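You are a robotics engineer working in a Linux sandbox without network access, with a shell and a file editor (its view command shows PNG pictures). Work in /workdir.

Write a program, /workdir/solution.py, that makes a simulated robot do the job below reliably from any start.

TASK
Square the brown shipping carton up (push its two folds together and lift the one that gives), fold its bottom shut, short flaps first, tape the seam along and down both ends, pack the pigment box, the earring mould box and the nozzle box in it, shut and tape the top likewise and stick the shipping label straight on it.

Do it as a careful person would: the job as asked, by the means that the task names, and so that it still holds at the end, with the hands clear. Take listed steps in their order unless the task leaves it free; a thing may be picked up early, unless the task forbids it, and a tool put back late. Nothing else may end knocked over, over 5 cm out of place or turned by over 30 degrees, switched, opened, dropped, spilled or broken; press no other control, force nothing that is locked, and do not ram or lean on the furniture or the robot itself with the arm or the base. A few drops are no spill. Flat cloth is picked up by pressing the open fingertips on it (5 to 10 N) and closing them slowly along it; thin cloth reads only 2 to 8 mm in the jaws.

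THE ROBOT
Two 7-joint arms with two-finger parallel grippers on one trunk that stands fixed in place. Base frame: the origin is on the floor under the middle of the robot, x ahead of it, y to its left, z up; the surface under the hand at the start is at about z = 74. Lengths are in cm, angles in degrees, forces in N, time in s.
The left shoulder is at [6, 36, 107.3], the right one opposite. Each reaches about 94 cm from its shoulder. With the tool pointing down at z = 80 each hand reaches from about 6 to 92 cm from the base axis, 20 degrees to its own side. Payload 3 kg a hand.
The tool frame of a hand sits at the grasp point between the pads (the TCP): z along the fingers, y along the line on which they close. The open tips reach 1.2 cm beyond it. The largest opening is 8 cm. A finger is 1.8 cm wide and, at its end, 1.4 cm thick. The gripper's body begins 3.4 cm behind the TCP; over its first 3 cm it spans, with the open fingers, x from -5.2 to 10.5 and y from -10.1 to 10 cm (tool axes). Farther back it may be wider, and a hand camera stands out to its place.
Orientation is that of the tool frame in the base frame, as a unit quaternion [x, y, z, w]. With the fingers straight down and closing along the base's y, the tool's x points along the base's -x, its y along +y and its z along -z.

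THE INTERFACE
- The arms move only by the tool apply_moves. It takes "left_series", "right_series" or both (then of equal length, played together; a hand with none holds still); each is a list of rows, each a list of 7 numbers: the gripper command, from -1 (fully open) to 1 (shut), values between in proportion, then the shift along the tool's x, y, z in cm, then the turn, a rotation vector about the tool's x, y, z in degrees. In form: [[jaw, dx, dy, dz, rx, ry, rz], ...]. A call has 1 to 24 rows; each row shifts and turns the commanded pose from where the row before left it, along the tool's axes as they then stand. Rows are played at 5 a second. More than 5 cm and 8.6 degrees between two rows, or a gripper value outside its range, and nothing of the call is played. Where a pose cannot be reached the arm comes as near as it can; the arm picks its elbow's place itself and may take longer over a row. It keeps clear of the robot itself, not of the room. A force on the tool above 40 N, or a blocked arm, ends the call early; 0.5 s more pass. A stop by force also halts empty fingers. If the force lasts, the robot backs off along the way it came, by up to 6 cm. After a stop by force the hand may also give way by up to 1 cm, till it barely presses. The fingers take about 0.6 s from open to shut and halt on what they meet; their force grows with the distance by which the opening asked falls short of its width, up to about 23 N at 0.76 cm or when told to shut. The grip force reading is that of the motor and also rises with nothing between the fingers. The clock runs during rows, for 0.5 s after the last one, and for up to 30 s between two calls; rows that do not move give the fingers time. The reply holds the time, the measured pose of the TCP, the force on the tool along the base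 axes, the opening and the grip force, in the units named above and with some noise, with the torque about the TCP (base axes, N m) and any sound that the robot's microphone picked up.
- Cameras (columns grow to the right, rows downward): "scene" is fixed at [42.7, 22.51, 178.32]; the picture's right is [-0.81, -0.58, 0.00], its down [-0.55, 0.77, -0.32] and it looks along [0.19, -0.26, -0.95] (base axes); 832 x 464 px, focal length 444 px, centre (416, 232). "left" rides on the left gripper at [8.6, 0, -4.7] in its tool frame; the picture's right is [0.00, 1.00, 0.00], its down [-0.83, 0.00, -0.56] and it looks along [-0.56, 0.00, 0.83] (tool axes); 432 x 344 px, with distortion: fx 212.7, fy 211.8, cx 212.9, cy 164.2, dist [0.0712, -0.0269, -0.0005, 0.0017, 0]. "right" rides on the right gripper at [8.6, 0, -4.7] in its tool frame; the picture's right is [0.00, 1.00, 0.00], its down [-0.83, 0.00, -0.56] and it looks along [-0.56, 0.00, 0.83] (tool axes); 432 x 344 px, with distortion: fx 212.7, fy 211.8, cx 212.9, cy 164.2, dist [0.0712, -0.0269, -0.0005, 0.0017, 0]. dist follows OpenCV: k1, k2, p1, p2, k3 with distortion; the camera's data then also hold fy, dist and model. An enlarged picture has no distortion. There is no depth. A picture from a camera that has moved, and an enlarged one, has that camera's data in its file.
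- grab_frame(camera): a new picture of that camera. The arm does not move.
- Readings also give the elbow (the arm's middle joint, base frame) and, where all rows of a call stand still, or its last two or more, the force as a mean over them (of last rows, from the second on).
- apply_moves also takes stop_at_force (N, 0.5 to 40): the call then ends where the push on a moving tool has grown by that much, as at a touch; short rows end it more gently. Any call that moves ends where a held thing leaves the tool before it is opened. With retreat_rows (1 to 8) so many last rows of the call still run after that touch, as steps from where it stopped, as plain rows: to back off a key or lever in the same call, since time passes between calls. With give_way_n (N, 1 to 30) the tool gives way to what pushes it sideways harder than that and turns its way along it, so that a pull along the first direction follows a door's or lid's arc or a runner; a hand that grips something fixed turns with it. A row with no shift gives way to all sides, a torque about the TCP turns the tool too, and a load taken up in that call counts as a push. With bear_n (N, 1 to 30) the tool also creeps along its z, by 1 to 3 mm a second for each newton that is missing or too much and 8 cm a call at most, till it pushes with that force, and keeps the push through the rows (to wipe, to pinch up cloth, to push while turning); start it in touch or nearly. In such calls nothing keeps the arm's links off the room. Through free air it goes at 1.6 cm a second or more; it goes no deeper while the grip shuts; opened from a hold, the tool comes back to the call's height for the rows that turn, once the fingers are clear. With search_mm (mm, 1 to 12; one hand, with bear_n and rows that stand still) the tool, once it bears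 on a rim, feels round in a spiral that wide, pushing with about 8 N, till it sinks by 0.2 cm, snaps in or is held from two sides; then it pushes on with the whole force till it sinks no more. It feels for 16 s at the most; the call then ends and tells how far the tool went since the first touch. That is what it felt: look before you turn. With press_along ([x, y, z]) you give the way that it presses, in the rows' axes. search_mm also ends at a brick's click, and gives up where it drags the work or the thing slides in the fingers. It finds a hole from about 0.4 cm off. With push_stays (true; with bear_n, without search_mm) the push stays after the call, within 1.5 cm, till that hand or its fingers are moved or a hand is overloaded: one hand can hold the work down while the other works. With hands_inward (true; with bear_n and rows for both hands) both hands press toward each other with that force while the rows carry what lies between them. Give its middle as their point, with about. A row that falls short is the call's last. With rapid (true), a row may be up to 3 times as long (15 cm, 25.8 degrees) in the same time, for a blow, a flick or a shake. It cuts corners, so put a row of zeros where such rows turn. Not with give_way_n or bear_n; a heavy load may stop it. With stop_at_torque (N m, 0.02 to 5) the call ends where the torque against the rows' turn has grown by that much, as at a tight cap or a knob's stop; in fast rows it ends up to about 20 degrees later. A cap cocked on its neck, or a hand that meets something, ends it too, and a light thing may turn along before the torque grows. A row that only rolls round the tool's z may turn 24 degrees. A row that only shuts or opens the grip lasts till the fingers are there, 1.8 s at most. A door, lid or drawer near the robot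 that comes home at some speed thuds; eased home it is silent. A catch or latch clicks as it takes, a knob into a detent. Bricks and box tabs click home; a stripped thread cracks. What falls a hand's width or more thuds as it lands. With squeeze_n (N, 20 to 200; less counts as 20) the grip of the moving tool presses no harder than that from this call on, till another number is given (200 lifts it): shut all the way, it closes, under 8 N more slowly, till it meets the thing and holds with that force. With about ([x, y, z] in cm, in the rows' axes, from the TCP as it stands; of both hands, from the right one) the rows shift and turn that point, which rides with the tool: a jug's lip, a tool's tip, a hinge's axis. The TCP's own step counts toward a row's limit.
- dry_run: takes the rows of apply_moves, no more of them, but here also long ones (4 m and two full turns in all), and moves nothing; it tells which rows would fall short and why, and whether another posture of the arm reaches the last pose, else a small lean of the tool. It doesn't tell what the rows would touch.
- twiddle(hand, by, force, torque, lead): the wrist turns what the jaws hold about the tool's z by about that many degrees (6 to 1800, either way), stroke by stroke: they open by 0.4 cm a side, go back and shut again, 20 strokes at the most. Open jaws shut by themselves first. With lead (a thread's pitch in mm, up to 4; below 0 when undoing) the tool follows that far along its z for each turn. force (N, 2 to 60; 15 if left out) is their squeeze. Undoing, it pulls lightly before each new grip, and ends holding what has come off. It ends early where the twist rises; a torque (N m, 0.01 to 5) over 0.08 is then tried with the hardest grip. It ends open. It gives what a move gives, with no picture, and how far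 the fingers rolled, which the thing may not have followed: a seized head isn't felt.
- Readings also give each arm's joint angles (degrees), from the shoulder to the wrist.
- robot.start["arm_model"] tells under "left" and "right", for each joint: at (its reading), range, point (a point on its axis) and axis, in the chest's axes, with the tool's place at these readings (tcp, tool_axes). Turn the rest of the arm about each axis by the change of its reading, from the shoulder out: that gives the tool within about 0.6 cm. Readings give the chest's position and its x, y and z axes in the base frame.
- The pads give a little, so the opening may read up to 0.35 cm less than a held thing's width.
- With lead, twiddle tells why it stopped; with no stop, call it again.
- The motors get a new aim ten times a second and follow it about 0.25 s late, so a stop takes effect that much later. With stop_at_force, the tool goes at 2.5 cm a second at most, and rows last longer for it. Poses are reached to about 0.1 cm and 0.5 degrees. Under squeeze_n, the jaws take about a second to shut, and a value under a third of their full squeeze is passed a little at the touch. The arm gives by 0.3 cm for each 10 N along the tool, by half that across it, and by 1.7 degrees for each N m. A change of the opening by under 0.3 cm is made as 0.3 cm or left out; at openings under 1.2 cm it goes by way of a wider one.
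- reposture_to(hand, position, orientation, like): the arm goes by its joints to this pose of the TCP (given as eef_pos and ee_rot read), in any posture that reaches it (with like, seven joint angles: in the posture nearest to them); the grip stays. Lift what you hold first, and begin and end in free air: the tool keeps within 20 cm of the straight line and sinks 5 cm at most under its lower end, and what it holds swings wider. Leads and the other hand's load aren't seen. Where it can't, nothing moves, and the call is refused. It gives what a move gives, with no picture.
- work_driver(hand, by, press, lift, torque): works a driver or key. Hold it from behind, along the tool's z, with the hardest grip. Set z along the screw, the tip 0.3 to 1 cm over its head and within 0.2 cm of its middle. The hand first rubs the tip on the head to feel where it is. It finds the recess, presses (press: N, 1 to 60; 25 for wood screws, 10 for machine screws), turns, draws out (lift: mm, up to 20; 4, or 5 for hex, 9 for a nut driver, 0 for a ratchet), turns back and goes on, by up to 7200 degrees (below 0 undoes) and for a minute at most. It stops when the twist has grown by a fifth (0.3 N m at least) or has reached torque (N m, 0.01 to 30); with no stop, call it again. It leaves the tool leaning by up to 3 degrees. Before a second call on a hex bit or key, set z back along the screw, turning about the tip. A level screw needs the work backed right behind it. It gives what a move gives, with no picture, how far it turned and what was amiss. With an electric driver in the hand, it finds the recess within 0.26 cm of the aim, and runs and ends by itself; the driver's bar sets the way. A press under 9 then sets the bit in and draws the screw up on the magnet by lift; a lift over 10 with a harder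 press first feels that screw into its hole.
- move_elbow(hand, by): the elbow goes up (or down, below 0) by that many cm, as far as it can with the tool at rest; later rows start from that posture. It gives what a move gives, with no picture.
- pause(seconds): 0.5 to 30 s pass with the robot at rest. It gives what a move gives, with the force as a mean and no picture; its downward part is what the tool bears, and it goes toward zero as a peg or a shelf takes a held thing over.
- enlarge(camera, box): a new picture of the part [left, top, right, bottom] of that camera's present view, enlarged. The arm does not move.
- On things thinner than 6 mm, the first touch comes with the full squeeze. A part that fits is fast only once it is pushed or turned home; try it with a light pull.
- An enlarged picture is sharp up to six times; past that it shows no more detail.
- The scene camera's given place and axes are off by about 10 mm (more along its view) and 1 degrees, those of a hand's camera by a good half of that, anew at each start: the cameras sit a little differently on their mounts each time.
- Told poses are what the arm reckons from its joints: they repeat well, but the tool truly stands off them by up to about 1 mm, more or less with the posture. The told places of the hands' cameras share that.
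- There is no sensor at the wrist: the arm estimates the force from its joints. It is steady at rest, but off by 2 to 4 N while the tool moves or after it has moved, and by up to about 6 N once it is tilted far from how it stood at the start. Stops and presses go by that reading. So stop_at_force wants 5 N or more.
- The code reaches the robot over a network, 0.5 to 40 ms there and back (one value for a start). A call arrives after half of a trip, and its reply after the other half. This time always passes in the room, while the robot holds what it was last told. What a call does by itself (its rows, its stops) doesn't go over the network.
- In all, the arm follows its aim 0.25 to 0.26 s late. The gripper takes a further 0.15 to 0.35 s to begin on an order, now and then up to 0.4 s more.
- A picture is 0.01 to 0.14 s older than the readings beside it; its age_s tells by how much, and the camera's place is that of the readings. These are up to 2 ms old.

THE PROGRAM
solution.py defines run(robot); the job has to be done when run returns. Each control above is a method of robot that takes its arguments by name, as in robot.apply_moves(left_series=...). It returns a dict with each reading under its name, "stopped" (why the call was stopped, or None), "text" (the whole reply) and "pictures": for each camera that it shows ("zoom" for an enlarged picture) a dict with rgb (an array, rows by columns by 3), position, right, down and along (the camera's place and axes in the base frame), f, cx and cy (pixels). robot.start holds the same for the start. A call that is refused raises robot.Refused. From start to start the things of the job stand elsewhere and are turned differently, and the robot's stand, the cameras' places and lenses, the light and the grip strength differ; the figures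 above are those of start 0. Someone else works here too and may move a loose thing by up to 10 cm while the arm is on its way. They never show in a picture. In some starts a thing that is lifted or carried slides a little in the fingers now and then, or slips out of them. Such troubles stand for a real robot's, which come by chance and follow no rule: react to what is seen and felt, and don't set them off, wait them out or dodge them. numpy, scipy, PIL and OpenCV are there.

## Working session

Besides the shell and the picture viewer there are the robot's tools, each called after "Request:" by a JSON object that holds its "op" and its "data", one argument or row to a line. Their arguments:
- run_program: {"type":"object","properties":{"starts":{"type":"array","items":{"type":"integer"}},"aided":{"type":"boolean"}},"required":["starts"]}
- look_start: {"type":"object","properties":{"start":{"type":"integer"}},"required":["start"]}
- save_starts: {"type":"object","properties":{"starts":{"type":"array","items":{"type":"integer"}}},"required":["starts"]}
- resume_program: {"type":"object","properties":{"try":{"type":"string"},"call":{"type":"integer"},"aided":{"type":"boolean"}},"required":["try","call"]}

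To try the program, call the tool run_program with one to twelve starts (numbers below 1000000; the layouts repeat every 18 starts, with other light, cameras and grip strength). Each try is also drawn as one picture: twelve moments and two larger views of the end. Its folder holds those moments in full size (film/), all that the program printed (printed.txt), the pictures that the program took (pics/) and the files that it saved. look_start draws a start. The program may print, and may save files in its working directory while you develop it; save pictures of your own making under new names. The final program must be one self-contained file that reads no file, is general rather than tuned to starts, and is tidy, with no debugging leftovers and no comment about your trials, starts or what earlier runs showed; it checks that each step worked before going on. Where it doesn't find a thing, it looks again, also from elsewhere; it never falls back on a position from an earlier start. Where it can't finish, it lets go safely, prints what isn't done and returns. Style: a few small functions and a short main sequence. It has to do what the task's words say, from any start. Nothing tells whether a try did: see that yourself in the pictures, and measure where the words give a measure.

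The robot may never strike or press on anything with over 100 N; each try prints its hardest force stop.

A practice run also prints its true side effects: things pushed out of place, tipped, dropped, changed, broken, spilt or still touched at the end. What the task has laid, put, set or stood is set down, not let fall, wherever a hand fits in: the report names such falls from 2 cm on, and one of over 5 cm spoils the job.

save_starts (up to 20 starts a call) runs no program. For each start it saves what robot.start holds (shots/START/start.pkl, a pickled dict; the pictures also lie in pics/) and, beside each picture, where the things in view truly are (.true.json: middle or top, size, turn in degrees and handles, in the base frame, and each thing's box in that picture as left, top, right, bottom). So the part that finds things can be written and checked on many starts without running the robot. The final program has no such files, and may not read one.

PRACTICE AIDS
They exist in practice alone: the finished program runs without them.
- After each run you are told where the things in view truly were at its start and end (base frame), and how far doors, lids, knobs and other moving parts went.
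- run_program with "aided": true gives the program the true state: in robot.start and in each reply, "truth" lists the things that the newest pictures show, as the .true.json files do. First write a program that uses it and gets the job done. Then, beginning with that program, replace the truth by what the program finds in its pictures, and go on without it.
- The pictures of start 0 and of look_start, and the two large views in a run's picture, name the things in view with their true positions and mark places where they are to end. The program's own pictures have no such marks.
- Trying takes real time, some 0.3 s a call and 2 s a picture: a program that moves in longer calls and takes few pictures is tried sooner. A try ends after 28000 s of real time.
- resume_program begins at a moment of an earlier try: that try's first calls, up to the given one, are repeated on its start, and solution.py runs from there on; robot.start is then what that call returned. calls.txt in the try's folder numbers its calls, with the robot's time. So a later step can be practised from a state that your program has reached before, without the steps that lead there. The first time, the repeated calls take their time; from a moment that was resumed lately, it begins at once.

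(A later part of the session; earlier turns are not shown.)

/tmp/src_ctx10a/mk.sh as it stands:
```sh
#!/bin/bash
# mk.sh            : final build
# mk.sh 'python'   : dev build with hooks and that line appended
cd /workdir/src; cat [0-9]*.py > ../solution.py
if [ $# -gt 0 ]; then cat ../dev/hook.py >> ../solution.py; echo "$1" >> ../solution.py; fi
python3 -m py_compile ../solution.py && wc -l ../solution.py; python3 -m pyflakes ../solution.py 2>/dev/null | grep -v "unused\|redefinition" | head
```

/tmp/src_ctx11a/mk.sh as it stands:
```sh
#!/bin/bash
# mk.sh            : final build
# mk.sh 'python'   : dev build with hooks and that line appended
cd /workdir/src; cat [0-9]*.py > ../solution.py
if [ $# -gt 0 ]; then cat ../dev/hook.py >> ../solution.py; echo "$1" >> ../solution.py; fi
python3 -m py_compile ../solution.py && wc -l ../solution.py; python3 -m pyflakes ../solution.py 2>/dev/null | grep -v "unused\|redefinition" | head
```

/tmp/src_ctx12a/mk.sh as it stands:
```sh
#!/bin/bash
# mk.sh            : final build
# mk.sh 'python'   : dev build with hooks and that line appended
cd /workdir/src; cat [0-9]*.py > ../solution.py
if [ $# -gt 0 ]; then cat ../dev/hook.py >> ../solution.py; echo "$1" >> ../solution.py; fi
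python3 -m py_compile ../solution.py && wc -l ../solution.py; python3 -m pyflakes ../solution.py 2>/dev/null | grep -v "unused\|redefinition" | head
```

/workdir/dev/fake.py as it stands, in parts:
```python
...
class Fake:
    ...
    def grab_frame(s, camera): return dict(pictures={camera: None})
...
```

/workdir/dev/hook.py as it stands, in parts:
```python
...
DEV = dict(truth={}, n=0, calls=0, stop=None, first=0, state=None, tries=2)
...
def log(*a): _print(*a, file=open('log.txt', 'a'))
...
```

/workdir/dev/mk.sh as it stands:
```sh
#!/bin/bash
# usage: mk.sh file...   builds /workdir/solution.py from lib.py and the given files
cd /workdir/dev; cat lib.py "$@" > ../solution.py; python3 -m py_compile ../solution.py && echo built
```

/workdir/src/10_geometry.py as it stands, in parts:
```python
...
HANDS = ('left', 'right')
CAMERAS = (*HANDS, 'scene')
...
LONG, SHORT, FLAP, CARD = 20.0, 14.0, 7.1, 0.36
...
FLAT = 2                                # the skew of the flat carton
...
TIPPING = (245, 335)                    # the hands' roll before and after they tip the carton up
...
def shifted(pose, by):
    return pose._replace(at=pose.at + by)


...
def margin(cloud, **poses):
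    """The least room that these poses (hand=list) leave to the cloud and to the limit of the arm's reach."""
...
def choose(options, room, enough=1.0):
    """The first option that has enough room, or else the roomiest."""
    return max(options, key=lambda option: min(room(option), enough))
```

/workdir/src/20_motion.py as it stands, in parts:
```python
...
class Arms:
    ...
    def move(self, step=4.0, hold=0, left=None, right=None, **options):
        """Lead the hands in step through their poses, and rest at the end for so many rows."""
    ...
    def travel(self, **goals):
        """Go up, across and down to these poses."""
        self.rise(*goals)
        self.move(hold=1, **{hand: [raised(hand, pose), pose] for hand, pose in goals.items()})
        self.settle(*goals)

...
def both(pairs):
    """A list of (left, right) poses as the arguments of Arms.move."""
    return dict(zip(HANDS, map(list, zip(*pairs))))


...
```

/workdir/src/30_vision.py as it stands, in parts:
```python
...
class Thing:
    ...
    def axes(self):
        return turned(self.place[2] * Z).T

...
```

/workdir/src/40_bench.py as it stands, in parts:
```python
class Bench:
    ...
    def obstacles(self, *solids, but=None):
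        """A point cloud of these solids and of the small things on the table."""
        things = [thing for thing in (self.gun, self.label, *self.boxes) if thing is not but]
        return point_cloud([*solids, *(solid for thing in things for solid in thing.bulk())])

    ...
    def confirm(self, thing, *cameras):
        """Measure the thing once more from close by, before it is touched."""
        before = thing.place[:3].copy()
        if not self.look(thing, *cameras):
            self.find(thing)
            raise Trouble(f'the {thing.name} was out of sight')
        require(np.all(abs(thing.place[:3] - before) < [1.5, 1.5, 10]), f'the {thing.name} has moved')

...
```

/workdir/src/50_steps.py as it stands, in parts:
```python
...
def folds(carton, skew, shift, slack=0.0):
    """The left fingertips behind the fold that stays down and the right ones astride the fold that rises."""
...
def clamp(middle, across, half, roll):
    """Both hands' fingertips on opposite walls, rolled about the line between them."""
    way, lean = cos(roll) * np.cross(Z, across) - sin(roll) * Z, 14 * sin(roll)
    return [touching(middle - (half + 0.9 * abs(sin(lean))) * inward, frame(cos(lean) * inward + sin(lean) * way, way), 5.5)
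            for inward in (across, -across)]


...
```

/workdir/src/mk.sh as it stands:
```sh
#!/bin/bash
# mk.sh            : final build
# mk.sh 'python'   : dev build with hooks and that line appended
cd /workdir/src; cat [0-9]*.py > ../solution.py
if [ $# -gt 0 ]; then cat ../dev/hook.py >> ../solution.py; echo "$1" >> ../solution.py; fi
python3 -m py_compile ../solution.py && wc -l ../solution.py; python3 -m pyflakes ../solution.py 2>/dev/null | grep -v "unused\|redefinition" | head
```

```bash
cd /workdir; cat src/60_tape.py; cat dev/hook.py; cat dev/sum.py dev/from.sh dev/xrun.sh
```

```text
# ------------------------------------------------------------------------------------ taping

def gun_grip(slip=np.zeros(6)):
    """The gun's pose in the tool frame, once it has slipped by this shift and turn."""
    axes = leaning(-X, 17.6).T @ turned(slip[3:])
    return Pose(axes @ (slip[:3] - HANDLE), axes, 0)


def holding(grip, point, place, axes):
    """The hand's pose that brings this point of the gun to the place, with the gun along these axes."""
    tool = axes @ grip.axes.T
    return Pose(place - axes @ point - tool @ grip.at, tool, 0)


def roller_at(carton, grip, ahead, up, tilt):
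    """The roller over the seam, measured from the middle of the top, with the gun's nose tilted from straight down."""
    far, left, _ = carton.axes
    nose = sin(tilt) * far - cos(tilt) * Z
    place = rim(carton) + ahead * far + (CARD / 2 + up) * Z
    return holding(grip, ROLLER, place, np.column_stack([nose, np.cross(nose, left), -left]))


def over_gun(gun, grip, up):
    return holding(grip, np.zeros(3), gun.at + up * Z, gun.axes.T)


def by_end(gun, height, spin=0):
    """The fingers round the end of the handle."""
    end = gun.solids()[0][:8].mean(0) * (X + Y) + 2.3 * gun.axes[0]
    return Pose(end + (TABLE + height) * Z, leaning(-gun.axes[0]) @ turned(spin * Z), 0)


def room_at(gun, cloud, shift=0):
    """The room for the hand that takes the gun as it lies, or that far from there."""
    pose = over_gun(gun, gun_grip(), 0) if gun.parts is tape_gun else by_end(gun, 3.9)
    return access(cloud, 'right', shifted(pose, shift))


def off_home(bench):
    return np.linalg.norm(bench.gun.solids()[0] - bench.gun_home.solids()[0], axis=1).max()


def tip_gun_over(bench, cloud):
    """Push a gun that stands on its edge onto its side; a level push would only slide it."""
    gun = bench.gun
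    foot = gun.solids()[1].mean(0) * (X + Y) + TABLE * Z
    way = choose([gun.axes[1], -gun.axes[1]], lambda side: cloud.query(foot + 9 * side + 3 * Z)[0], 7)
    axes = leaning(-way, 25) if way[1] > 0 else leaning(way, -25)
    path = [touching(foot + ahead * way + up * Z, axes, 0) for ahead, up in ((-7, 6), (0, 11.3), (3, 11))]
    bench.arms.travel(right=path[0])
    bench.arms.move(1, 4, right=path[1:])


def draw_gun_clear(bench, cloud):
    """Put the fingertips on the tape roll and slide the gun to where the hand has room, homeward if it can be."""
    arms, gun = bench.arms, bench.gun

    def on_roll(lean, side, up=0):
        middle = np.array([3.7, 0.88 if gun.parts is tape_gun else -2.65, 5.5 + up + 0.9 * sin(abs(lean))])
        return touching(gun.at + middle @ gun.axes, leaning(heading(side), lean), 2.5)

    def room(pull):
        swept = np.vstack([solid + part * pull for solid in gun.solids() for part in (0.5, 1)])
        return min(room_at(gun, cloud, pull), cloud.query(swept)[0].min() - 1)
    pulls = [length * heading(angle) for length in (5, 8, 11) for angle in range(0, 360, 20)]
    pull = choose(sorted(pulls, key=lambda pull: np.linalg.norm(gun.at + pull - bench.gun_home.at)), room)
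    way = choose(itertools.product((20, -35, -45), range(0, 360, 15)), lambda way: access(cloud, 'right', on_roll(*way)), 3)
    arms.travel(right=above('right', on_roll(*way), 12))
    arms.move(2, right=on_roll(*way, 1))
    arms.move(0.6, right=[on_roll(*way, -0.45), *(shifted(on_roll(*way, up), pull) for up in (-0.45, 2))])


def turn_gun_up(bench, cloud):
    """Lift the gun by the end of its handle, spin it the right side up and lay it down nose first."""
    arms, gun = bench.arms, bench.gun

    def hanging(lying, nose, tilt, spin=0, up=0):
        at = by_end(lying, 28.8 * cos(tilt) + 3.2 * sin(tilt) + up).at + (nose - 30 * sin(tilt)) * lying.axes[0]
        return Pose(at, leaning(-lying.axes[0], 28) @ turned(spin * Z), 0)
    arms.travel(right=above('right', by_end(gun, 0), 16)._replace(gap=5))
    bench.confirm(gun, 'right')
    grasp = choose([by_end(gun, height) for height in (2.3, 3.2, 3.9)], lambda pose: margin(cloud, right=[pose]), 0.3)
    arms.move(1.5, 1, right=grasp._replace(gap=5))
    require(arms.grip('right', 0, squeeze_n=200) > 1.2, 'the gun is not in the fingers')
    goal = bench.gun_home if np.linalg.norm(gun.at - bench.gun_home.at) < 20 else gun
    nose = choose(range(26, 7, -2), lambda ahead: spare_reach('right', hanging(goal, ahead, 0)))
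    arms.move(1.5, right=[drawn_in('right', pose) for pose in (hanging(gun, 10, 0, 0, 7), hanging(goal, nose, 0, 180, 7))])
    arms.move(1.5, 1, right=[*(hanging(goal, nose, tilt, 180) for tilt in (0, 20, 35, 50, 65)), by_end(goal, 3.8, 180)])
    arms.grip('right', 5)


def find_gun(bench):
    """Find the gun, and see to it that it lies the right side up with room for the hand."""
    gun, cloud = bench.gun, bench.obstacles(*bench.carton.solids(), but=bench.gun)
    for _ in range(TRIES):
        bench.find(gun, 42)
        if (gun.colour, gun.parts) in ON_EDGE:
            tip_gun_over(bench, cloud)
        elif room_at(gun, cloud) < min(room_at(bench.gun_home, cloud), 0) - 0.5:
            draw_gun_clear(bench, cloud)
        elif gun.parts is not tape_gun:
            turn_gun_up(bench, cloud)
        else:
            return
    raise Trouble('the gun does not come to lie right')


def take_gun(bench):
    arms, gun = bench.arms, bench.gun
    find_gun(bench)
    arms.reposture('right', raised('right', over_gun(gun, gun_grip(), 14)), TAPING)
    arms.travel(right=over_gun(gun, gun_grip(), 14)._replace(gap=4.5))
    bench.confirm(gun, 'right')
    if off_home(bench) < 1.5:
        bench.gun_home.place = gun.place.copy()
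    arms.move(right=over_gun(gun, gun_grip(), 3)._replace(gap=4.5))
    arms.move(1, 1, right=over_gun(gun, gun_grip(), 0)._replace(gap=4.5))
    require(arms.grip('right', 0, squeeze_n=200) > 1.2, 'the gun is not in the fingers')


def lay_gun_down(bench, grip):
    arms, gun = bench.arms, bench.gun
    gun.place = bench.gun_home.place.copy()
    arms.move(2, right=shifted(arms.aim['right'], 8 * Z))
    bench.park('left')
    arms.move(right=[over_gun(gun, grip, 32), over_gun(gun, grip, 2)])
    arms.move(0.5, 2, right=over_gun(gun, grip, 0))
    arms.grip('right', 4.5)


def measure_grip(bench):
    """How the gun really sits in the right hand, from two views of its handle."""
    hand, views = bench.arms.pose('right'), []

    def beside(turn):
        return viewpoint(hand.at + 2 * Z, heading(bench.carton.place[2] + turn), 29, 18)
    first = choose(range(75, 116, 5), lambda turn: spare_reach('left', beside(turn)))
    for turn in (first, first + 40):
        bench.arms.move(hold=2, left=beside(turn))
        views.append(bench.view('left', bench.gun, ['left']))

    def shapes(slip, view):
        grip = gun_grip(slip)
        return [view.project(hand.at + (grip.at + gun_handle(-4.05) @ grip.axes.T) @ hand.axes.T)]
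    slip, quality = fit(views, 'red', shapes, np.zeros(6), [1, 0.02, 0.15, 0.1, 0.5, 0.1])
    require(quality > 0.5, 'the gun is not seen in the hand')
    return gun_grip(slip)


def lay_tape(bench, grip):
    """Roll the tape up the far wall, along the seam and down the near wall, and tear it off.

    The arm and the fingers give where the roller presses, so their readings tell where the card really is.
    """
    arms, carton = bench.arms, bench.carton

    def top(ahead, aside, up):
        return rim(carton) + np.array([ahead, aside, CARD / 2 + up]) @ carton.axes

    def roll(step, *stations):
        arms.move(step, 2, right=[roller_at(carton, grip, *station) for station in stations])
        hand = arms.pose('right')
        return carton.axes @ (hand.at + hand.axes @ (grip.at + grip.axes @ ROLLER) - top(0, 0, 0))

    def on_seam(aside, up):
        return touching(top(-5.2, aside, up), leaning(heading(carton.place[2] + 135), 15), 7.2)

    def on_edge(aside, up):
        return touching(top(0, aside, up), leaning(carton.axes[1], 30), 5.2, TIP + 0.9 * X)
    arms.move(left=on_seam(12, 14))
    bench.confirm(carton, 'left', 'scene')
    roll(3, (13.5, -3.8, 10))
    arms.settle('right')
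    arms.move(left=[on_seam(3, 8.5), on_seam(0, 6.5)])
    arms.move(0.7, 2, left=on_seam(0, -0.7))
    carton.place[4:] = 90
    require(bench.look(carton, 'left', 'scene', within=2, turns=(-4, 0, 4)), 'the seam is out of sight')
    arms.sounds.clear()
    carton.place[:2] += (roll(0.5, (13.5, -3.8, 10), (10.7, -3.8, 10))[0] - 11.4) * carton.axes[0, :2]
    roll(0.5, (10.7, -3.8, 10), (10.7, -1, 10))
    require('rip' in arms.sounds, 'the tape did not take')
    height = roll(0.5, *[(10.2 + 0.5 * cos(angle), sin(angle) - 0.2, 10) for angle in (0, 30, 60, 90)], (6, 0.8, 10))[2]
    grip = shifted(grip, (height - 1.2) * grip.axes[:, 0])
    arms.move(1, left=shifted(arms.aim['left'], 1.7 * Z))
    arms.move(left=[shifted(on_seam(8, 6), -3 * carton.axes[0]), on_edge(14, 6), on_edge(6.5, 3)])
    arms.move(0.7, 2, left=on_edge(6.5, -0.8))
    roll(1, *[(-9.7, 0.8, tilt) for tilt in range(10, 55, 4)])
    height = roll(0.3, (-10.5, 0.9, 54), (-11.6, 0.7, 54), (-12.3, 0, 54), (-12.4, -1.5, 54))[2]
    require(height < -0.7, 'the roller is caught on the rim')
    heard, gap = len(arms.sounds), arms.pose('right').gap
    for wall in np.arange(-11, -9.4, 0.25):
        roll(0.3, (wall, -1.5, 54))
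        if arms.pose('right').gap > gap + 0.045:
            break
    roll(0.4, (wall, -3, 54))
    require('snap' not in arms.sounds, 'the tape tore too soon')
    for tilt in range(54, 29, -4):
        if arms.sounds[-1] != 'snap':
            roll(0.4, (wall, -4.6, tilt))
    require('snap' in arms.sounds, 'the tape did not tear off')
    roll(1.5, (-13.5, -4.6, 38), (-16, 0, 30))
    require('rip' in arms.sounds[heard:], 'no tape ran down the near wall')


def tape_seam(bench):
    arms, carton, grip = bench.arms, bench.carton, gun_grip()
    turn_to(bench, facing(carton.at))
    take_gun(bench)
    try:
        arms.rise('right')
        arms.move(3, right=roller_at(carton, grip, 14, 8, 10))
        for joints in np.linspace(arms.readings['right_joint angles'], TAPING, 4)[1:]:
            arms.reposture('right', roller_at(carton, grip, 14, 8, 10), joints.tolist())
        grip = measure_grip(bench)
        lay_tape(bench, grip)
    finally:
        with contextlib.suppress(Trouble):
            require(arms.holds('right'), 'the gun has dropped')
            lay_gun_down(bench, grip)
    require(min(bench.watch(left=89, right=89, far=89, near=89)[:2]) > 65, 'the tape does not hold the flaps')


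def put_gun_back(bench):
    find_gun(bench)
    if off_home(bench) > 3.5:
        take_gun(bench)
        lay_gun_down(bench, gun_grip())
        find_gun(bench)
    require(off_home(bench) <= 3.5, 'the gun is not in its place')


# ---- dev hooks
import pickle, os, time, traceback
np.set_printoptions(precision=2, suppress=True, linewidth=220)
DEV = dict(truth={}, n=0, calls=0, stop=None, first=0, state=None, tries=2)
_print = print
def log(*a): _print(*a, file=open('log.txt', 'a'))
def print(*a): _print(*a); log(*a)
class Spy:
    def __init__(self, r): self._r = r; DEV['calls'] = (DEV['state'] or {}).get('call', 0); self.start = r.start; self.Refused = r.Refused
    def __getattr__(self, name):
        f = getattr(self._r, name)
        def call(**k):
            r = f(**k); DEV['calls'] += 1
            for t in r.get('truth', []): DEV['truth'][t['name'].replace('brown shipping ', '')] = t
            if name in ('apply_moves', 'reposture_to'):
                import inspect
                where = [f'{x.function}:{x.lineno}' for x in inspect.stack(0)[1:6] if x.function not in ('play', 'move', '<genexpr>', 'call', 'roll')][0]
                F = ' '.join(f"{h[0]}{np.round(r[h + '_ft_force']).astype(int)}" for h in HANDS if np.linalg.norm(r[h + '_ft_force']) > 4.5)
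                odd = [l[:230] for l in r['text'].split('\n') if 'heard' in l or 'reach' in l or 'stopped' in l.lower() or 'held back' in l]
                big = max(np.linalg.norm(r[h + '_ft_force']) for h in HANDS) > 27
                if 'lay_tape' in where or 'gun' in where or 'measure' in where or 'tape_seam' in where: F = F if big else ''
                if F or odd and odd != ['heard: rip'] and odd != ['heard: rip, rip']: log('   .', DEV['calls'], where, F, *odd)
                _print(DEV['calls'], where, *[' '.join('%d' % x for x in r[h + '_joint angles']) + ' |' for h in HANDS], file=open('joints.txt', 'a'))
                if DEV.get('grip') is not None and 'lay_tape' in where:
                    p = Rotation.from_quat(r['right_ee_rot']).as_matrix(); g = DEV['grip']; c = DEV['bench'].carton; w = np.array(r['right_eef_pos']) + p @ (g.at + g.axes @ ROLLER) - rim(c) - .18 * Z
                    log('     roller', DEV['calls'], c.axes @ w, 'F', np.round(c.axes @ r['right_ft_force'], 1), 'T%.2f' % (c.axes[1] @ r['right_wrist_torque']), 'g%.2f' % r['right_finger_gap'], *re.findall('heard: (.*)', r['text']))
            return r
        return call
def overlay(view, solids):
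    im = np.clip(view.rgb * 150, 0, 255).astype(np.uint8); im[~view.known] //= 2
    d = [view.project(s) for s in solids]; w, n = outline(d)
    for p in w @ np.vstack(d):
        if abs(p).max() < 5000: cv2.circle(im, tuple(np.int32(np.round(p))), 0, (0, 0, 255), -1)
    if im.shape[1] > 500:
        c = np.clip(np.vstack(d).mean(0), [216, 172], [616, 292]).astype(int); im = im[c[1] - 172:c[1] + 172, c[0] - 216:c[0] + 216]
    return im[..., ::-1]
_fit = fit
def fit(views, colour, shapes, start, spread):
    v, q = _fit(views, colour, shapes, start, spread); DEV.setdefault('q', []).append(q); return v, q
def true_place(thing):
    T = DEV['truth']
    if thing.name == 'carton':
        c = T.get('carton')
        if not c: return None
        if thing.parts is lying_carton: return np.array([*c['centre'][:2], c['yaw']])
        n = heading(c['yaw'] + 90); p = np.array(c['centre'])
        return min((np.array([*(p + sg * 7.18 * n)[:2], c['yaw']]) for sg in (1, -1)), key=lambda a: np.linalg.norm(a[:2] - thing.place[:2]))
    t = T.get({'tape gun': 'red tape gun', 'label': 'shipping label'}.get(thing.name, thing.name))
    return t and np.array([*t['centre'][:2], t['yaw']])
_locate = locate
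def locate(thing, views, **k):
    DEV['q'] = []; ok = _locate(thing, views, **k); DEV['n'] += 1; t = true_place(thing)
    e = '' if t is None else np.r_[thing.place[:2] - t[:2], (thing.place[2] - t[2] + 45) % 90 - 45]
    ang = ' '.join(f"{''.join(w[0] for w in n.split()[1:]).upper()}={x['now']:.0f}" for n, x in sorted(DEV['truth'].items()) if 'now' in x and n.startswith('carton') and abs(x['now']) > 3 and abs(x['now'] - 90) > 2.5) if thing.name == 'carton' else ''
    log('  L%d' % DEV['n'], thing.name[:7], 'q%.2f' % max(DEV['q']), np.round(thing.place).astype(int), 'err', e, ang)
    cv2.imwrite('L%03d.jpg' % DEV['n'], np.hstack([overlay(v, thing.solids()) for v in views]))
    return ok
_measure_grip = measure_grip
def measure_grip(bench):
    views = []; old = bench.view
    bench.view = lambda *a: views.append(old(*a)) or views[-1]
    try: g = _measure_grip(bench)
    finally: del bench.view
    p = bench.arms.pose('right'); DEV['n'] += 1
    cv2.imwrite('L%03d.jpg' % DEV['n'], np.hstack([overlay(v, [p.at + (g.at + x @ g.axes.T) @ p.axes.T for x in [gun_handle(-4.05)]]) for v in views]))
    t = DEV['truth'].get('red tape gun'); tr = ''
    if t and 'handles' in t:
        cen = p.axes.T @ (np.array(t['centre']) - p.at); d = cen - p.axes.T @ (np.array(t['handles'][0]) - p.at); a = unit(d * [1, 0, 1]); tr = cen + 14.15 * a - 5.05 * Y
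    log('  L%d grip q%.2f roller' % (DEV['n'], DEV['q'][-1]), g.at + g.axes @ ROLLER, 'true', tr); DEV['grip'] = g
    return g
_seen = seen_inside
def seen_inside(bench, box, camera):
    ns = np.nansum; got = []
    np.nansum = lambda a: got.append(ns(a)) or got[-1]
    try: r = _seen(bench, box, camera)
    finally: np.nansum = ns
    log('  inside', box.name[:7], camera, '%.1f' % got[-1]); return r
_shows = View.shows
def shows(self, colour, points):
    r = _shows(self, colour, points)
    if colour == 'card': log('  flap' if np.nanmean(r) < .97 else '     roller flap', np.round(r, 1))
    return r
View.shows = shows
def dump(bench):
    return dict(label=bench.label_grip, whites={k: v.tolist() for k, v in bench.whites.items()}, errors={k: np.round(v, 3).tolist() for k, v in bench.errors.items()}, first=np.round(bench.first_middle, 2).tolist(), model=bench.carton.parts.__name__, home=None if bench.gun_home is None else bench.gun_home.place.tolist(),
                places={t.name: np.round(t.place, 2).tolist() for t in (bench.carton, bench.gun, bench.label, *bench.boxes)})
def load(bench, st):
    bench.errors = {k: np.array(v) for k, v in st['errors'].items()}; bench.first_middle = np.array(st['first']); bench.carton.parts = globals()[st['model']]
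    bench.label_grip = st.get('label'); bench.waiting_gap['left'] = 0 if bench.label_grip else 8; bench.whites = {k: np.array(v) for k, v in st.get('whites', {}).items()}
    bench.gun_home = Thing('', 'red', tape_gun, st.get('home') or st['places']['tape gun'])
    if 'label feeder' in st['places']: f = np.array(st['places']['label feeder']); st['places']['label'] = f - 4 * heading(f[2])
    bench.boxes = [b for b in bench.boxes if b.name in st['places']]
    for t in (bench.carton, bench.gun, bench.label, *bench.boxes): t.place = np.array(st['places'][t.name])
def run(robot):
    import json
    bench = Bench(Spy(robot))
    DEV['bench'] = bench
    if DEV['state']: load(bench, DEV['state'])
    for i, (title, step, *args) in list(enumerate(STEPS))[DEV['first']:DEV['stop']]:
        log('==', i, title, 'call', DEV['calls'], 't %.0f' % bench.arms.readings['time_s'])
        if i: json.dump(dict(dump(bench), call=DEV['calls']), open('state%02d.json' % i, 'w'))
        if not attempt(bench, title, step, *args): print('FAILED', title); break
    else:
        json.dump(dict(dump(bench), call=DEV['calls']), open('state%02d.json' % (i + 1), 'w')); print('FINISHED', DEV['calls'])
    if DEV['stop'] is None: let_go(bench)
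"""sum.py RUNPREFIX... : the notable lines of the logs"""
import sys, glob, re
for pre in sys.argv[1:]:
  for f in sorted(glob.glob(f'/workdir/runs/{pre}*/log.txt')):
    print('#####', f.split('/')[-2]); head = ''; places = []
    for l in open(f):
        l = l.rstrip(); show = False
        if l.startswith('=='): head = l; continue
        if l.startswith('     roller'): continue
        m = re.match(r'  L\d+ (.*?) q([\d.]+) (\[.*?\]) err (\[.*?\])?', l)
        if m:
            e = [float(x) for x in m[4][1:-1].split()] if m[4] else [0, 0, 0]
            show = (float(m[2]) < 0.6 and not (m[1] == 'label' and float(m[2]) < .3)) or (max(map(abs, e[:2])) > (1.2 if 'label f' in l else 0.6) or abs(e[2]) > 3.5) and not re.match(r'  L[12] ', l) and float(m[2]) > .3
            if m[1] == 'carton':
                p = [int(x) for x in m[3][1:-1].split()][:3]
                if not places or max(abs(a - b) for a, b in zip(p, places[-1][1])) > 3: places.append((head.split()[1], p))
        elif ' grip q' in l:
            a, b = [[float(x) for x in t.split()] for t in re.findall(r'\[(.*?)\]', l)] + [[0, 0, 0]] * ('true [' not in l); show = max(abs(x - y) for x, y in zip(a, b)) > .5 or float(re.search(r'q([\d.]+)', l)[1]) < .6
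        elif l.startswith('   .'):
            F = [sum(float(x) ** 2 for x in t.split()) ** .5 for t in re.findall(r'[lr]\[(.*?)\]', l)]
            show = max(F, default=0) > 19 or 'stopped' in l or 'thud' in l or 'held back' in l or ('reach' in l and 'travel:' not in l) or 'crack' in l
        elif l.startswith('  inside'): show = 2 < float(l.split()[-1]) < 16
        else: show = True
        if show:
            if head and head != globals().get('shown'): print(head); shown = head
            print(re.sub(r' out of reach, approached as far as the arm can: row \d+|\(1 is at the shoulder\)|\(the readings are from after the stop\)|; the commanded.*', '', l)[:210])
    print('carton', ' '.join(f'{s}:{p}' for s, p in places).replace(', ', ','))
#!/bin/bash
# from.sh RUN STEP [extra python]: dev build that resumes at that step
f=$(ls -d /workdir/runs/$1* | head -1)/state$(printf %02d $2).json
/workdir/src/mk.sh "TRIES=4; DEV.update(first=$2, state=$(sed s/null/None/g $f)); $3"; echo "resume $(basename $(dirname $f)) call $(python3 -c "import json;print(json.load(open('$f'))['call'])")"
#!/bin/bash
# xrun.sh RUN STEP file.py : dev build whose run() loads that state and calls experiment(bench)
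f=$(ls -d /workdir/runs/$1* | head -1)/state$(printf %02d $2).json
/workdir/src/mk.sh "TRIES=4; DEV.update(first=$2, state=$(sed s/null/None/g $f))
$(cat $3)
def run(robot):
    bench = DEV['bench'] = Bench(Spy(robot)); load(bench, DEV['state']); experiment(bench)"
```

```bash
cd /workdir; python3 dev/sum.py 117_start119 117_start230 117_start254 117_start253 117_start221 117_start118; ls runs/117_start119 | head -20; ls runs/117_start119/film
```

```text
##### 117_start119
== 12 pack the pigment box call 278 t 455
  L35 pigment q0.28 [ 77 -22 -69] err [ 0.05 -0.01 -0.42]
== 13 pack the earring mould box call 322 t 525
   . 334 travel:286  heard: thud stopped in row 9 (right hand): the held thing left the tool
Trying to pack the earring mould box: a move was stopped: stopped in row 9 (right hand): the held thing left the tool
== 14 pack the nozzle box call 354 t 572
   . 382 rise:281  heard: thud stopped in row 8 (right hand): the held thing left the tool
Trying to pack the nozzle box: a move was stopped: stopped in row 8 (right hand): the held thing left the tool
== 16 fold the far top flap call 437 t 703
   . 444 fold_short_flap:952 r[-11  -5  31] heard: crack
== 19 tape the top call 492 t 800
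   . 517 rise:281  stopped in row 4 (right hand): the held thing left the tool
Trying to tape the top: a move was stopped: stopped in row 4 (right hand): the held thing left the tool
== 23 see it sit straight call 625 t 1034
FINISHED 636
carton 0:[54,-8,-98] 1:[56,-23,-98] 2:[53,-24,90] 3:[58,-16,18] 8:[58,-16,24] 14:[53,-13,22] 15:[59,-16,17] 18:[60,-16,13] 19:[60,-16,21]
##### 117_start230
== 1 square the carton up call 34 t 43
   . 43 square_up:759  stopped in row 24 (right hand): the force on the tool passed its limit at 40 N 
Trying to square the carton up: a move was stopped: stopped in row 24 (right hand): the force on the tool passed its limit at 40 N 
== 8 tape the bottom call 184 t 304
   . 209 rise:281  stopped in row 4 (right hand): the held thing left the tool
Trying to tape the bottom: a move was stopped: stopped in row 4 (right hand): the held thing left the tool
== 19 tape the top call 499 t 836
   . 524 rise:281  stopped in row 4 (right hand): the held thing left the tool
Trying to tape the top: a move was stopped: stopped in row 4 (right hand): the held thing left the tool
== 21 take the label call 600 t 1004
   . 611 reposture:292  stopped (left hand): the force on the tool passed its limit at 53 N 
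== 23 see it sit straight call 632 t 1071
FINISHED 642
carton 0:[63,-20,-107] 1:[62,-25,-108] 2:[60,-24,90] 3:[58,-18,18] 8:[58,-18,23] 14:[58,-33,15] 15:[58,-18,17] 19:[58,-18,22]
##### 117_start254
== 8 tape the bottom call 164 t 264
Trying to tape the bottom: the tape did not take
== 12 pack the pigment box call 329 t 540
  L41 pigment q0.36 [ 74 -24  78] err [ 0.12  0.06 -0.96]
== 23 see it sit straight call 614 t 1030
FINISHED 625
carton 0:[54,-9,-101] 1:[51,-19,-101] 2:[49,-14,91] 3:[58,-16,18] 8:[58,-16,24] 8:[58,-16,20] 12:[53,-10,20] 14:[49,-10,18] 15:[59,-16,16]
##### 117_start253
== 1 square the carton up call 34 t 43
   . 40 square_up:757 l[-5 17  7] r[  6 -14   1]
== 7 fold the long bottom flaps call 164 t 258
   . 174 fold_long_flaps:990 r[-4  0 19]
== 14 pack the nozzle box call 392 t 645
   . 410 lower_into:1302  stopped in row 6 (right hand): the held thing left the tool
Trying to pack the nozzle box: a move was stopped: stopped in row 6 (right hand): the held thing left the tool
== 18 fold the long top flaps call 488 t 805
   . 498 fold_long_flaps:990 r[-2 -4 19]
== 23 see it sit straight call 658 t 1118
FINISHED 669
carton 0:[36,-16,-72] 1:[39,-29,-73] 2:[39,-28,-86] 2:[36,-22,90] 3:[44,-22,18] 8:[44,-21,44] 10:[44,-21,7] 12:[35,-3,6] 15:[45,-23,16] 19:[45,-23,40] 21:[55,-15,38] 21:[55,-16,18]
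##### 117_start221
== 23 see it sit straight call 581 t 1007
FINISHED 591
carton 0:[63,-15,-76] 1:[64,-28,-77] 2:[60,-19,90] 3:[60,-17,19] 12:[60,-23,16] 13:[60,-18,13] 14:[60,-33,10] 15:[60,-17,16] 21:[60,-17,10]
##### 117_start118
== 0 find the things call 0 t 0
  L7 nozzle  q0.96 [ 72  -4 -21] err [0.13 0.1  3.87]
== 23 see it sit straight call 582 t 997
FINISHED 593
carton 0:[50,-28,-54] 1:[56,-35,-55] 2:[55,-35,-81] 2:[60,-38,91] 3:[54,-26,18] 8:[54,-26,24] 10:[54,-26,13] 12:[53,-36,12] 15:[59,-18,18]
L001.jpg
L002.jpg
L003.jpg
L004.jpg
L005.jpg
L006.jpg
L007.jpg
L008.jpg
L009.jpg
L010.jpg
L011.jpg
L012.jpg
L013.jpg
L014.jpg
L015.jpg
L016.jpg
L017.jpg
L018.jpg
L019.jpg
L020.jpg
00_0s.png
01_96s.png
02_305s.png
03_456s.png
04_566s.png
05_640s.png
06_731s.png
07_850s.png
08_890s.png
09_968s.png
10_1003s.png
11_1053s.png
```

```bash
cd /workdir; grep -H "held thing left" runs/*/log.txt | grep -v Trying | sed 's/runs\///; s/\/log.txt://; s/(right hand): the held thing left the tool/R/; s/(left hand): the held thing left the tool/L/' | awk '{print}' | sort -n | tail -70; sed -n 325,345p runs/117_start119/calls.txt | cut -c1-200
```

```text
069_start4   . 167 rise:230  heard: thud stopped in row 8 R; the commanded pose is now the measured one
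070_start4   . 167 rise:230  stopped in row 5 R; the commanded pose is now the measured one
070_start4   . 277 put_gun_back:919  heard: thud stopped in row 21 R; the commanded pose is now the measured one
071_start4   . 258 travel:235  heard: thud stopped in row 6 R; the commanded pose is now the measured one
072_start4   . 565 tape_seam:947  heard: thud stopped in row 9 R; the commanded pose is now the measured one
084_start10   . 198 lay_gun_down:966  heard: thud stopped in row 22 R; the commanded pose is now the measured one
086_start10   . 516 lay_gun_down:985  heard: thud stopped in row 17 R; the commanded pose is now the measured one
091_start17   . 626 rise:265  stopped in row 5 R; the commanded pose is now the measured one
101_start10   . 200 rise:268  stopped in row 4 R; the commanded pose is now the measured one
101_start10   . 355 rise:268  stopped in row 5 R; the commanded pose is now the measured one
101_start3   . 346 rise:268  stopped in row 4 R; the commanded pose is now the measured one
104_start11   . 186 tape_seam:1162  heard: thud stopped in row 7 R; the commanded pose is now the measured one
104_start11   . 576 lay_gun_down:1077  heard: thud stopped in row 19 R; the commanded pose is now the measured one
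104_start8   . 373 rise:272  stopped in row 4 R; the commanded pose is now the measured one
104_start8   . 489 rise:272  heard: thud stopped in row 8 R; the commanded pose is now the measured one
104_start8   . 521 turn_gun_up:1039  stopped in row 8 R; the commanded pose is now the measured one
106_start14   . 337 travel:277  heard: thud stopped in row 4 R; the commanded pose is now the measured one
106_start15   . 371 rise:272  heard: thud stopped in row 5 L; the commanded pose is now the measured one
106_start15   . 394 rise:272  stopped in row 5 L; the commanded pose is now the measured one
106_start16   . 226 lay_gun_down:1085  heard: thud stopped in row 21 R; the commanded pose is now the measured one
107_start16   . 322 rise:272  heard: thud stopped in row 8 R; the commanded pose is now the measured one
109_start17   . 42 experiment:1604  stopped in row 12 R; the commanded pose is now the measured one
112_start109   . 577 rise:281  stopped in row 5 R; the commanded pose is now the measured one
112_start110   . 226 lay_gun_down:1123  heard: thud stopped in row 21 R; the commanded pose is now the measured one
117_start119   . 334 travel:286  heard: thud stopped in row 9 R; the commanded pose is now the measured one
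117_start119   . 382 rise:281  heard: thud stopped in row 8 R; the commanded pose is now the measured one
117_start119   . 517 rise:281  stopped in row 4 R; the commanded pose is now the measured one
117_start230   . 209 rise:281  stopped in row 4 R; the commanded pose is now the measured one
117_start230   . 524 rise:281  stopped in row 4 R; the commanded pose is now the measured one
117_start253   . 410 lower_into:1302  stopped in row 6 R; the commanded pose is now the measured one
325 531.9 s reposture_to
326 531.9 s grab_frame
327 532.1 s grab_frame
328 537.5 s apply_moves
329 537.5 s grab_frame
330 538.8 s apply_moves
331 540.1 s apply_moves
332 542.5 s apply_moves
333 544.6 s apply_moves
334 546.9 s apply_moves
335 548.4 s apply_moves
336 549.3 s apply_moves
337 553.0 s apply_moves
338 554.0 s reposture_to
339 557.3 s apply_moves
340 558.3 s reposture_to
341 559.3 s reposture_to
342 559.4 s grab_frame
343 559.4 s grab_frame
344 559.5 s grab_frame
345 564.3 s apply_moves
```

```bash
cd /workdir; sed -n 1,30p runs/117_start230/log.txt | cut -c1-220; awk '$1>=34 && $1<=60' runs/117_start230/joints.txt; awk '$1>=598 && $1<=625' runs/117_start230/joints.txt; grep -A12 "== 21" runs/117_start230/log.txt | cut -c1-200; cat runs/117_start230/state21.json
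```

```text
== 0 find the things call 0 t 0
  L1 tape gu q1.00 [69  8 11] err [-0.25  1.89  0.26] 
  L2 carton q1.00 [  63  -20 -107   -1] err [0.22 1.8  0.99] BW=178
  L3 tape gu q1.00 [69  7 11] err [-0.05  0.16 -0.4 ] 
  L4 label f q0.73 [75 26 23] err [0.58 0.28 0.16] 
  L5 pigment q0.88 [ 83 -34  45] err [ 0.03 -0.03 -0.33] 
  L6 earring q1.00 [ 78 -49 -55] err [ 0.03 -0.12 -0.49] 
  L7 nozzle  q1.00 [ 87 -12 -36] err [ 0.23  0.08 -0.58] 
== 1 square the carton up call 34 t 43
  L8 carton q0.94 [  63  -21 -108    2] err [-0.08 -0.01  0.31] BW=178
   . 41 square_up:757 l[ 3 11  0] r[ -3 -12   0]
   . 42 square_up:758 l[ 2 12  1] r[ -4 -10   1]
   . 43 square_up:759  stopped in row 24 (right hand): the force on the tool passed its limit at 40 N (the readings are from after the stop); the commanded pose is now the measured one
Trying to square the carton up: a move was stopped: stopped in row 24 (right hand): the force on the tool passed its limit at 40 N (the readings are from after the stop); the commanded pose is now the measured one
  L9 carton q0.96 [  62  -25 -108   25] err [ 0.04 -0.01  0.05] BW=155 LW=25 RW=25
  L10 carton q0.95 [  62  -25 -108   26] err [-0.06  0.02 -0.02] BW=155 LW=25 RW=25
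   . 60 square_up:757 l[3 6 1] r[-3 -6  4]
   . 61 square_up:758 l[3 6 1] r[-3 -6  4]
   . 62 square_up:759 r[-3 -3 11]
   . 63 square_up:759 l[ 3  4 -1] r[-3 -2 10]
   . 64 square_up:760 r[ 0 -1  9]
   . 66 square_up:762 r[-1 -1  8]
  L11 carton q0.95 [  62  -25 -108   90] err [0.1  0.22 0.47] 
== 2 stand it up call 75 t 121
  L12 carton q0.92 [  62  -25 -108   90] err [0.   0.14 0.38] 
   . 83 flip:824 l[3 8 0] r[ 0 -6  3]
   . 84 flip:825 l[ 1 12 -1] r[ 2 -8  0]
   . 85 flip:825 l[ 0 12  0] r[ 3 -8  1]
   . 86 flip:827 l[-1 10  1] r[ 3 -8  2]
   . 87 flip:828 l[ 1 13  3] r[ 2 -7  5]
35 travel:286 19 56 23 70 -17 55 -64 | -20 14 9 136 26 29 -17 |
36 travel:286 19 56 23 70 -17 55 -64 | -20 14 9 136 26 29 -17 |
40 square_up:756 21 66 21 66 -18 49 -65 | -23 29 12 133 28 18 -21 |
41 square_up:757 23 67 21 63 -18 51 -64 | -21 29 12 133 28 18 -19 |
42 square_up:758 23 67 21 63 -18 51 -64 | -20 24 11 134 27 21 -17 |
43 square_up:759 21 69 26 62 -14 48 -67 | -7 11 6 133 -2 35 18 |
44 back_off:1446 20 66 26 65 -14 48 -67 | -7 9 6 132 -1 38 17 |
45 rise:281 19 46 31 56 -9 75 -64 | -7 -4 6 123 0 60 16 |
46 travel:286 -34 -46 2 158 1 68 -33 | -17 -47 -12 157 -9 69 -22 |
47 reposture:292 -31 -46 0 157 0 68 -31 | -17 -47 -12 157 -9 69 -22 |
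48 reposture:292 -31 -46 0 157 0 68 -31 | -31 -46 0 157 0 68 -30 |
49 travel:286 3 -5 32 117 9 55 -28 | -5 -21 -6 133 11 64 -77 |
50 reposture:292 13 -4 23 117 8 55 -27 | -5 -21 -6 133 11 64 -77 |
51 reposture:292 13 -4 23 117 8 55 -27 | 17 -24 -27 133 1 63 -69 |
55 travel:286 27 58 17 64 -14 58 -63 | 8 8 -23 136 29 39 -20 |
59 square_up:756 29 68 16 58 -15 54 -63 | 6 21 -19 134 44 32 -33 |
60 square_up:757 31 70 16 54 -15 56 -62 | 7 21 -18 134 44 31 -31 |
598 reposture:292 -31 -46 0 157 0 68 -31 | -12 -48 -17 157 -13 70 -18 |
599 reposture:292 -31 -46 0 157 0 68 -31 | -30 -46 0 157 0 68 -31 |
602 reposture:292 -4 17 14 105 -50 31 -20 | -30 -46 0 157 0 68 -30 |
603 take_label:1378 3 18 8 120 -76 24 11 | -30 -46 0 157 0 68 -30 |
605 take_label:1380 7 29 5 119 -98 24 36 | -30 -46 0 157 0 68 -30 |
606 take_label:1381 6 30 4 116 -96 23 32 | -30 -46 0 157 0 68 -30 |
607 grip:277 6 30 4 116 -96 23 32 | -30 -46 0 157 0 68 -30 |
608 take_label:1383 3 19 7 118 -75 23 9 | -30 -46 0 157 0 68 -30 |
609 take_label:1383 2 17 8 118 -72 23 5 | -30 -46 0 157 0 68 -30 |
610 take_label:1384 0 14 10 117 -64 25 -3 | -30 -46 0 157 0 68 -30 |
611 reposture:292 -22 -33 -2 149 -8 59 -29 | -30 -46 0 157 0 68 -30 |
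613 travel:286 13 -12 19 125 14 56 -42 | -3 -24 -7 135 10 66 -82 |
614 reposture:292 12 -12 19 124 13 56 -42 | -3 -24 -7 135 10 66 -82 |
615 reposture:292 12 -12 19 124 13 56 -42 | 21 -28 -29 135 -1 65 -72 |
619 lay_label:1403 12 -12 19 124 13 56 -42 | 22 19 -37 89 24 85 -131 |
620 reposture:292 55 25 5 93 -63 70 21 | 22 19 -37 89 24 85 -130 |
621 lay_label:1405 56 35 4 95 -68 63 33 | 22 19 -37 89 24 85 -130 |
624 lay_label:1407 50 39 8 95 -59 54 28 | 22 19 -37 89 24 85 -130 |
625 lay_label:1408 50 39 8 95 -59 54 28 | 36 37 -18 94 26 77 -159 |
== 21 take the label call 600 t 1004
  L75 label f q0.73 [75 26 23] err [0.58 0.28 0.13] 
  L76 label q1.00 [71 24 23] err [-0.11  0.16 -0.11] 
   . 611 reposture:292  stopped (left hand): the force on the tool passed its limit at 53 N (the readings are from after the stop); the commanded pose is now the measured one
  L77 label q0.03 [71 24 23] err [ 31.19 -29.64  31.89] 
== 22 stick the label on call 612 t 1025
  L78 carton q0.93 [ 58 -18  22  90  82  89  82  90] err [0.07 0.15 0.22] 
  L79 carton q0.96 [ 58 -18  22  91  66  89  82  89] err [-0.02  0.12 -0.17] 
   . 626 lay_label:1409 r[ 2  0 15]
   . 627 grip:277 r[ 2  0 15]
   . 628 lay_label:1412 r[ 2  0 15]
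   . 629 lay_label:1413 r[ 2  0 15]
== 23 see it sit straight call 632 t 1071
{"label": null, "whites": {"scene": [0.6392157077789307, 0.6549019813537598, 0.6509804129600525], "left": [0.5264706015586853, 0.5721814632415771, 0.6039483547210693], "right": [0.4778818190097809, 0.5702847242355347, 0.6428998708724976]}, "errors": {"left": [-0.188, -0.48, -0.007, -0.639, 0.372, 0.4], "right": [0.244, -0.197, 0.403, -0.447, 0.565, -0.4], "scene": [0.5, 0.496, -0.666, 0.317, 0.695, 0.7]}, "first": [61.05, -27.94, 74.0], "model": "carton_on_bottom", "home": [68.62980378035718, 6.89146566471493, 11.07660206001959], "places": {"carton": [58.07, -18.01, 22.06, 89.88, 82.7, 88.91, 82.67, 89.29], "tape gun": [68.73, 7.02, 11.02], "label feeder": [75.28, 26.08, 23.16]}, "call": 600}
```

```bash
cd /workdir; grep -H "passed its limit" runs/*/log.txt | grep -v Trying | sed 's/runs\///; s/\/log.txt://; s/(the readings.*//; s/the force on the tool passed its limit//' | sort -n | tail -22; sed -n 609,613p runs/117_start230/calls.txt;  sed -n 40,45p runs/117_start230/calls.txt; ls runs/117_start230/pics | head -60 | tr '\n' ' '
```

```text
091_start17   . 312 lay_tape:1060  heard: rip stopped in row 5 (right hand):  at 41 N 
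096_start17   . 57 flipit:1442  stopped in row 13 (right hand):  at 58 N 
099_start1   . 51 travel:270  stopped in row 8 (right hand):  at 44 N 
099_start1   . 68 travel:270 r[ 0 -3  7] stopped in row 8 (right hand):  at 56 N 
099_start1   . 85 travel:270  stopped in row 8 (right hand):  at 52 N 
100_start17   . 59 turn_gun_up:1028  stopped in row 10 (right hand):  at 56 N 
101_start3   . 425 fold_short_flap:934  stopped in row 8 (right hand):  at 76 N 
101_start3   . 513 fold_long_flaps:968  stopped in row 13 (right hand):  at 40 N 
101_start6   . 302 take_box:1224  stopped in row 3 (right hand):  at 49 N 
101_start6   . 321 take_box:1224  stopped in row 3 (right hand):  at 50 N 
101_start6   . 439 lower_into:1240 r[-1  0  7] stopped in row 7 (right hand):  at 48 N 
101_start6   . 503 fold_short_flap:934  stopped in row 12 (right hand):  at 45 N 
101_start7   . 330 grip:264  stopped in row 5 (right hand):  at 40 N 
104_start11   . 595 turn_gun_up:1039  stopped in row 16 (right hand):  at 44 N 
106_start16   . 240 turn_gun_up:1042  stopped in row 3 (right hand):  at 40 N 
106_start16   . 257 turn_gun_up:1042  stopped in row 3 (right hand):  at 58 N 
106_start16   . 274 turn_gun_up:1042  stopped in row 5 (right hand):  at 56 N 
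106_start16   . 291 turn_gun_up:1042  stopped in row 3 (right hand):  at 46 N 
112_start109   . 498 fold_long_flaps:990 r[0 2 6] stopped in row 13 (right hand):  at 40 N 
112_start109   . 519 push:979 l[-1  1  5] r[-1  2  5] stopped in row 7 (right hand):  at 40 N 
117_start230   . 43 square_up:759  stopped in row 24 (right hand):  at 40 N 
117_start230   . 611 reposture:292  stopped (left hand):  at 53 N 
609 1021.8 s apply_moves
610 1022.7 s apply_moves
611 1025.0 s reposture_to
612 1025.0 s grab_frame
613 1028.8 s apply_moves
40 56.6 s apply_moves
41 58.3 s apply_moves
42 61.0 s apply_moves
43 66.2 s apply_moves
44 67.1 s apply_moves
45 69.3 s apply_moves
000_left.json 000_left.png 000_right.json 000_right.png 000_scene.json 000_scene.png 006_scene.json 006_scene.png 007_scene.json 007_scene.png 010_left.json 010_left.png 013_left.json 013_left.png 017_left.json 017_left.png 023_right.json 023_right.png 027_right.json 027_right.png 031_right.json 031_right.png 035_scene.json 035_scene.png 036_scene.json 036_scene.png 037_scene.json 037_scene.png 038_scene.json 038_scene.png 039_scene.json 039_scene.png 040_scene.json 040_scene.png 044_left.json 044_left.png 045_right.json 045_right.png 046_scene.json 046_scene.png 063_left.json 063_left.png 064_right.json 064_right.png 065_scene.json 065_scene.png 068_left.json 068_left.png 069_right.json 069_right.png 070_scene.json 070_scene.png 089_left.json 089_left.png 090_right.json 090_right.png 091_scene.json 091_scene.png 096_left.json 096_left.png 
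```

```bash
cd /workdir; cat > dev/a1.py <<'EOF'
def snap(bench, name):
    ims = [bench.robot.grab_frame(camera=c)['pictures'][c]['rgb'] for c in CAMERAS]
    ims[2] = ims[2][60:404, 200:760]
    cv2.imwrite(name + '.jpg', np.hstack(ims)[..., ::-1])
def experiment(bench):
    arms, carton, cloud = bench.arms, bench.carton, bench.obstacles()
    along, skew = carton.axes[0], FLAT
    def room(shift):
        taken = clamp(carton.at + shift * along + 9.5 * Z, along, LONG / 2 + 1.5, TIPPING[0])
        return margin(cloud, **both([taken] + [folds(carton, angle, shift) for angle in (50, 65, 100)]))
    shift = choose((12, 10, 8, 6, 4, 2, 0), room); log('shift', shift)
    arms.travel(**{hand: shifted(pose, 9 * Z) for hand, pose in zip(HANDS, folds(carton, skew, shift, 1.9))})
    bench.confirm(carton, *CAMERAS)
    arms.move(2, **both([folds(carton, skew, shift, 1.9)]))
    arms.move(0.5, 1, **both(folds(carton, skew, shift, slack) for slack in (1.7, 0)))
    arms.move(0.4, 1, **both(folds(carton, angle, shift) for angle in (skew, 8, 15) if angle >= skew))
    for angle in range(20, 76, 5):
        try: arms.move(1.2, 0, **both([folds(carton, angle, shift)]))
        except Trouble as t: log(t); snap(bench, 'stop'); break
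        snap(bench, 'a%d' % angle)
        T = DEV['truth']; log(angle, [round(x['now']) for n, x in T.items() if 'now' in x and 'wall' in n], T['carton']['centre'], *[carton.axes @ arms.readings[h + '_ft_force'] for h in HANDS])
EOF
dev/xrun.sh 117_start230 1 dev/a1.py
```

```text
1623 ../solution.py
```

Request:
{"op": "resume_program", "data": {
  "try": "117_start230",
  "call": 34,
  "aided": true
}}

```text
start 230: the program ran to its end; ended at 71 s after 56 calls; force stops 0; side effects: po carton back is still touched; po carton left is still touched; picture: runs/118_start230/film.png
truly, at the start (base frame, cm): brown shipping carton middle [63.2, -21.3, 74.2], turned -108.0 degrees; pigment box middle [82.6, -34.3, 75.7], turned 45.0 degrees; brown shipping carton inside top [58.9, -19.9, 81.3], turned -108.0 degrees; earring mould box middle [77.8, -49.0, 75.5], turned 125.0 degrees; nozzle box middle [86.5, -12.1, 75.4], turned -35.0 degrees; shipping label middle [71.4, 24.3, 81.5], turned -67.0 degrees; brown shipping carton back bottom flap middle [50.7, -32.0, 75.1], turned to 0.0 degrees (shut 90.0, open 0.0); brown shipping carton back wall middle [58.9, -34.6, 75.1], turned to 178.0 degrees (shut 90.0, open 0.0); red tape gun middle [69.0, 6.6, 76.9], turned 11.0 degrees; brown shipping carton back top flap middle [67.2, -37.3, 75.1], turned to 0.0 degrees (shut 90.0, open 0.0); brown shipping carton left bottom flap middle [56.2, -15.9, 74.8], turned to 0.0 degrees (shut 90.0, open 0.0); brown shipping carton front bottom flap middle [55.0, -18.7, 74.2], turned to 0.0 degrees (shut 90.0, open 0.0); label feeder middle [74.7, 25.8, 77.7], turned -67.0 degrees; brown shipping carton left wall middle [64.1, -18.4, 74.8], turned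 to 2.0 degrees (shut 90.0, open 0.0); brown shipping carton front top flap middle [71.4, -23.9, 74.2], turned to 0.0 degrees (shut 90.0, open 0.0); brown shipping carton left top flap middle [72.0, -20.9, 74.8], turned to 0.0 degrees (shut 90.0, open 0.0)
truly, at the end (base frame, cm): brown shipping carton middle [61.4, -26.9, 74.2], turned -107.0 degrees; pigment box middle [82.6, -34.3, 75.7], turned 45.0 degrees; earring mould box middle [77.8, -49.0, 75.5], turned 125.0 degrees; nozzle box middle [86.5, -12.1, 75.4], turned -35.0 degrees; shipping label middle [71.4, 24.3, 81.5], turned -67.0 degrees; brown shipping carton left wall middle [63.9, -19.0, 81.2], turned to 74.3 degrees (shut 90.0, open 0.0); brown shipping carton right wall middle [57.8, -38.4, 81.1], turned to 74.3 degrees (shut 90.0, open 0.0); brown shipping carton back wall middle [60.3, -30.5, 88.0], turned to 105.7 degrees (shut 90.0, open 0.0); brown shipping carton left top flap middle [71.8, -21.5, 81.2], turned to 0.0 degrees (shut 90.0, open 0.0); brown shipping carton left bottom flap middle [56.0, -16.5, 81.2], turned to 0.0 degrees (shut 90.0, open 0.0); brown shipping carton right bottom flap middle [50.0, -36.0, 81.0], turned to -0.0 degrees (shut 90.0, open 0.0); brown shipping carton right top flap middle [65.7, -40.9, 81.0], turned to -0.0 degrees (shut 90.0, open 0.0); brown shipping carton back bottom flap middle [52.1, -27.9, 88.0], turned to 0.0 degrees (shut 90.0, open 0.0); brown shipping carton back top flap middle [68.6, -33.1, 88.0], turned to 0.0 degrees (shut 90.0, open 0.0); brown shipping carton front top flap middle [69.7, -29.5, 74.2], turned to 0.1 degrees (shut 90.0, open 0.0); brown shipping carton front bottom flap middle [53.2, -24.3, 74.2], turned to 0.2 degrees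 (shut 90.0, open 0.0)
truly, parts that move: brown shipping carton back bottom flap turns from 90 (shut) to 0 (open) degrees: 0 at the start, 0 to 0 on the way, 0 at the end; brown shipping carton back wall turns from 90 (shut) to 0 (open) degrees: 178 at the start, 105.7 to 178 on the way, 105.7 at the end; brown shipping carton back top flap turns from 90 (shut) to 0 (open) degrees: 0 at the start, 0 to 0 on the way, 0 at the end; brown shipping carton left bottom flap turns from 90 (shut) to 0 (open) degrees: 0 at the start, 0 to 0 on the way, 0 at the end; brown shipping carton front bottom flap turns from 90 (shut) to 0 (open) degrees: 0 at the start, 0 to 0.2 on the way, 0.2 at the end; brown shipping carton left wall turns from 90 (shut) to 0 (open) degrees: 2 at the start, 2 to 74.3 on the way, 74.3 at the end; brown shipping carton front top flap turns from 90 (shut) to 0 (open) degrees: 0 at the start, 0 to 0.1 on the way, 0.1 at the end; brown shipping carton left top flap turns from 90 (shut) to 0 (open) degrees: 0 at the start, 0 to 0 on the way, 0 at the end
```

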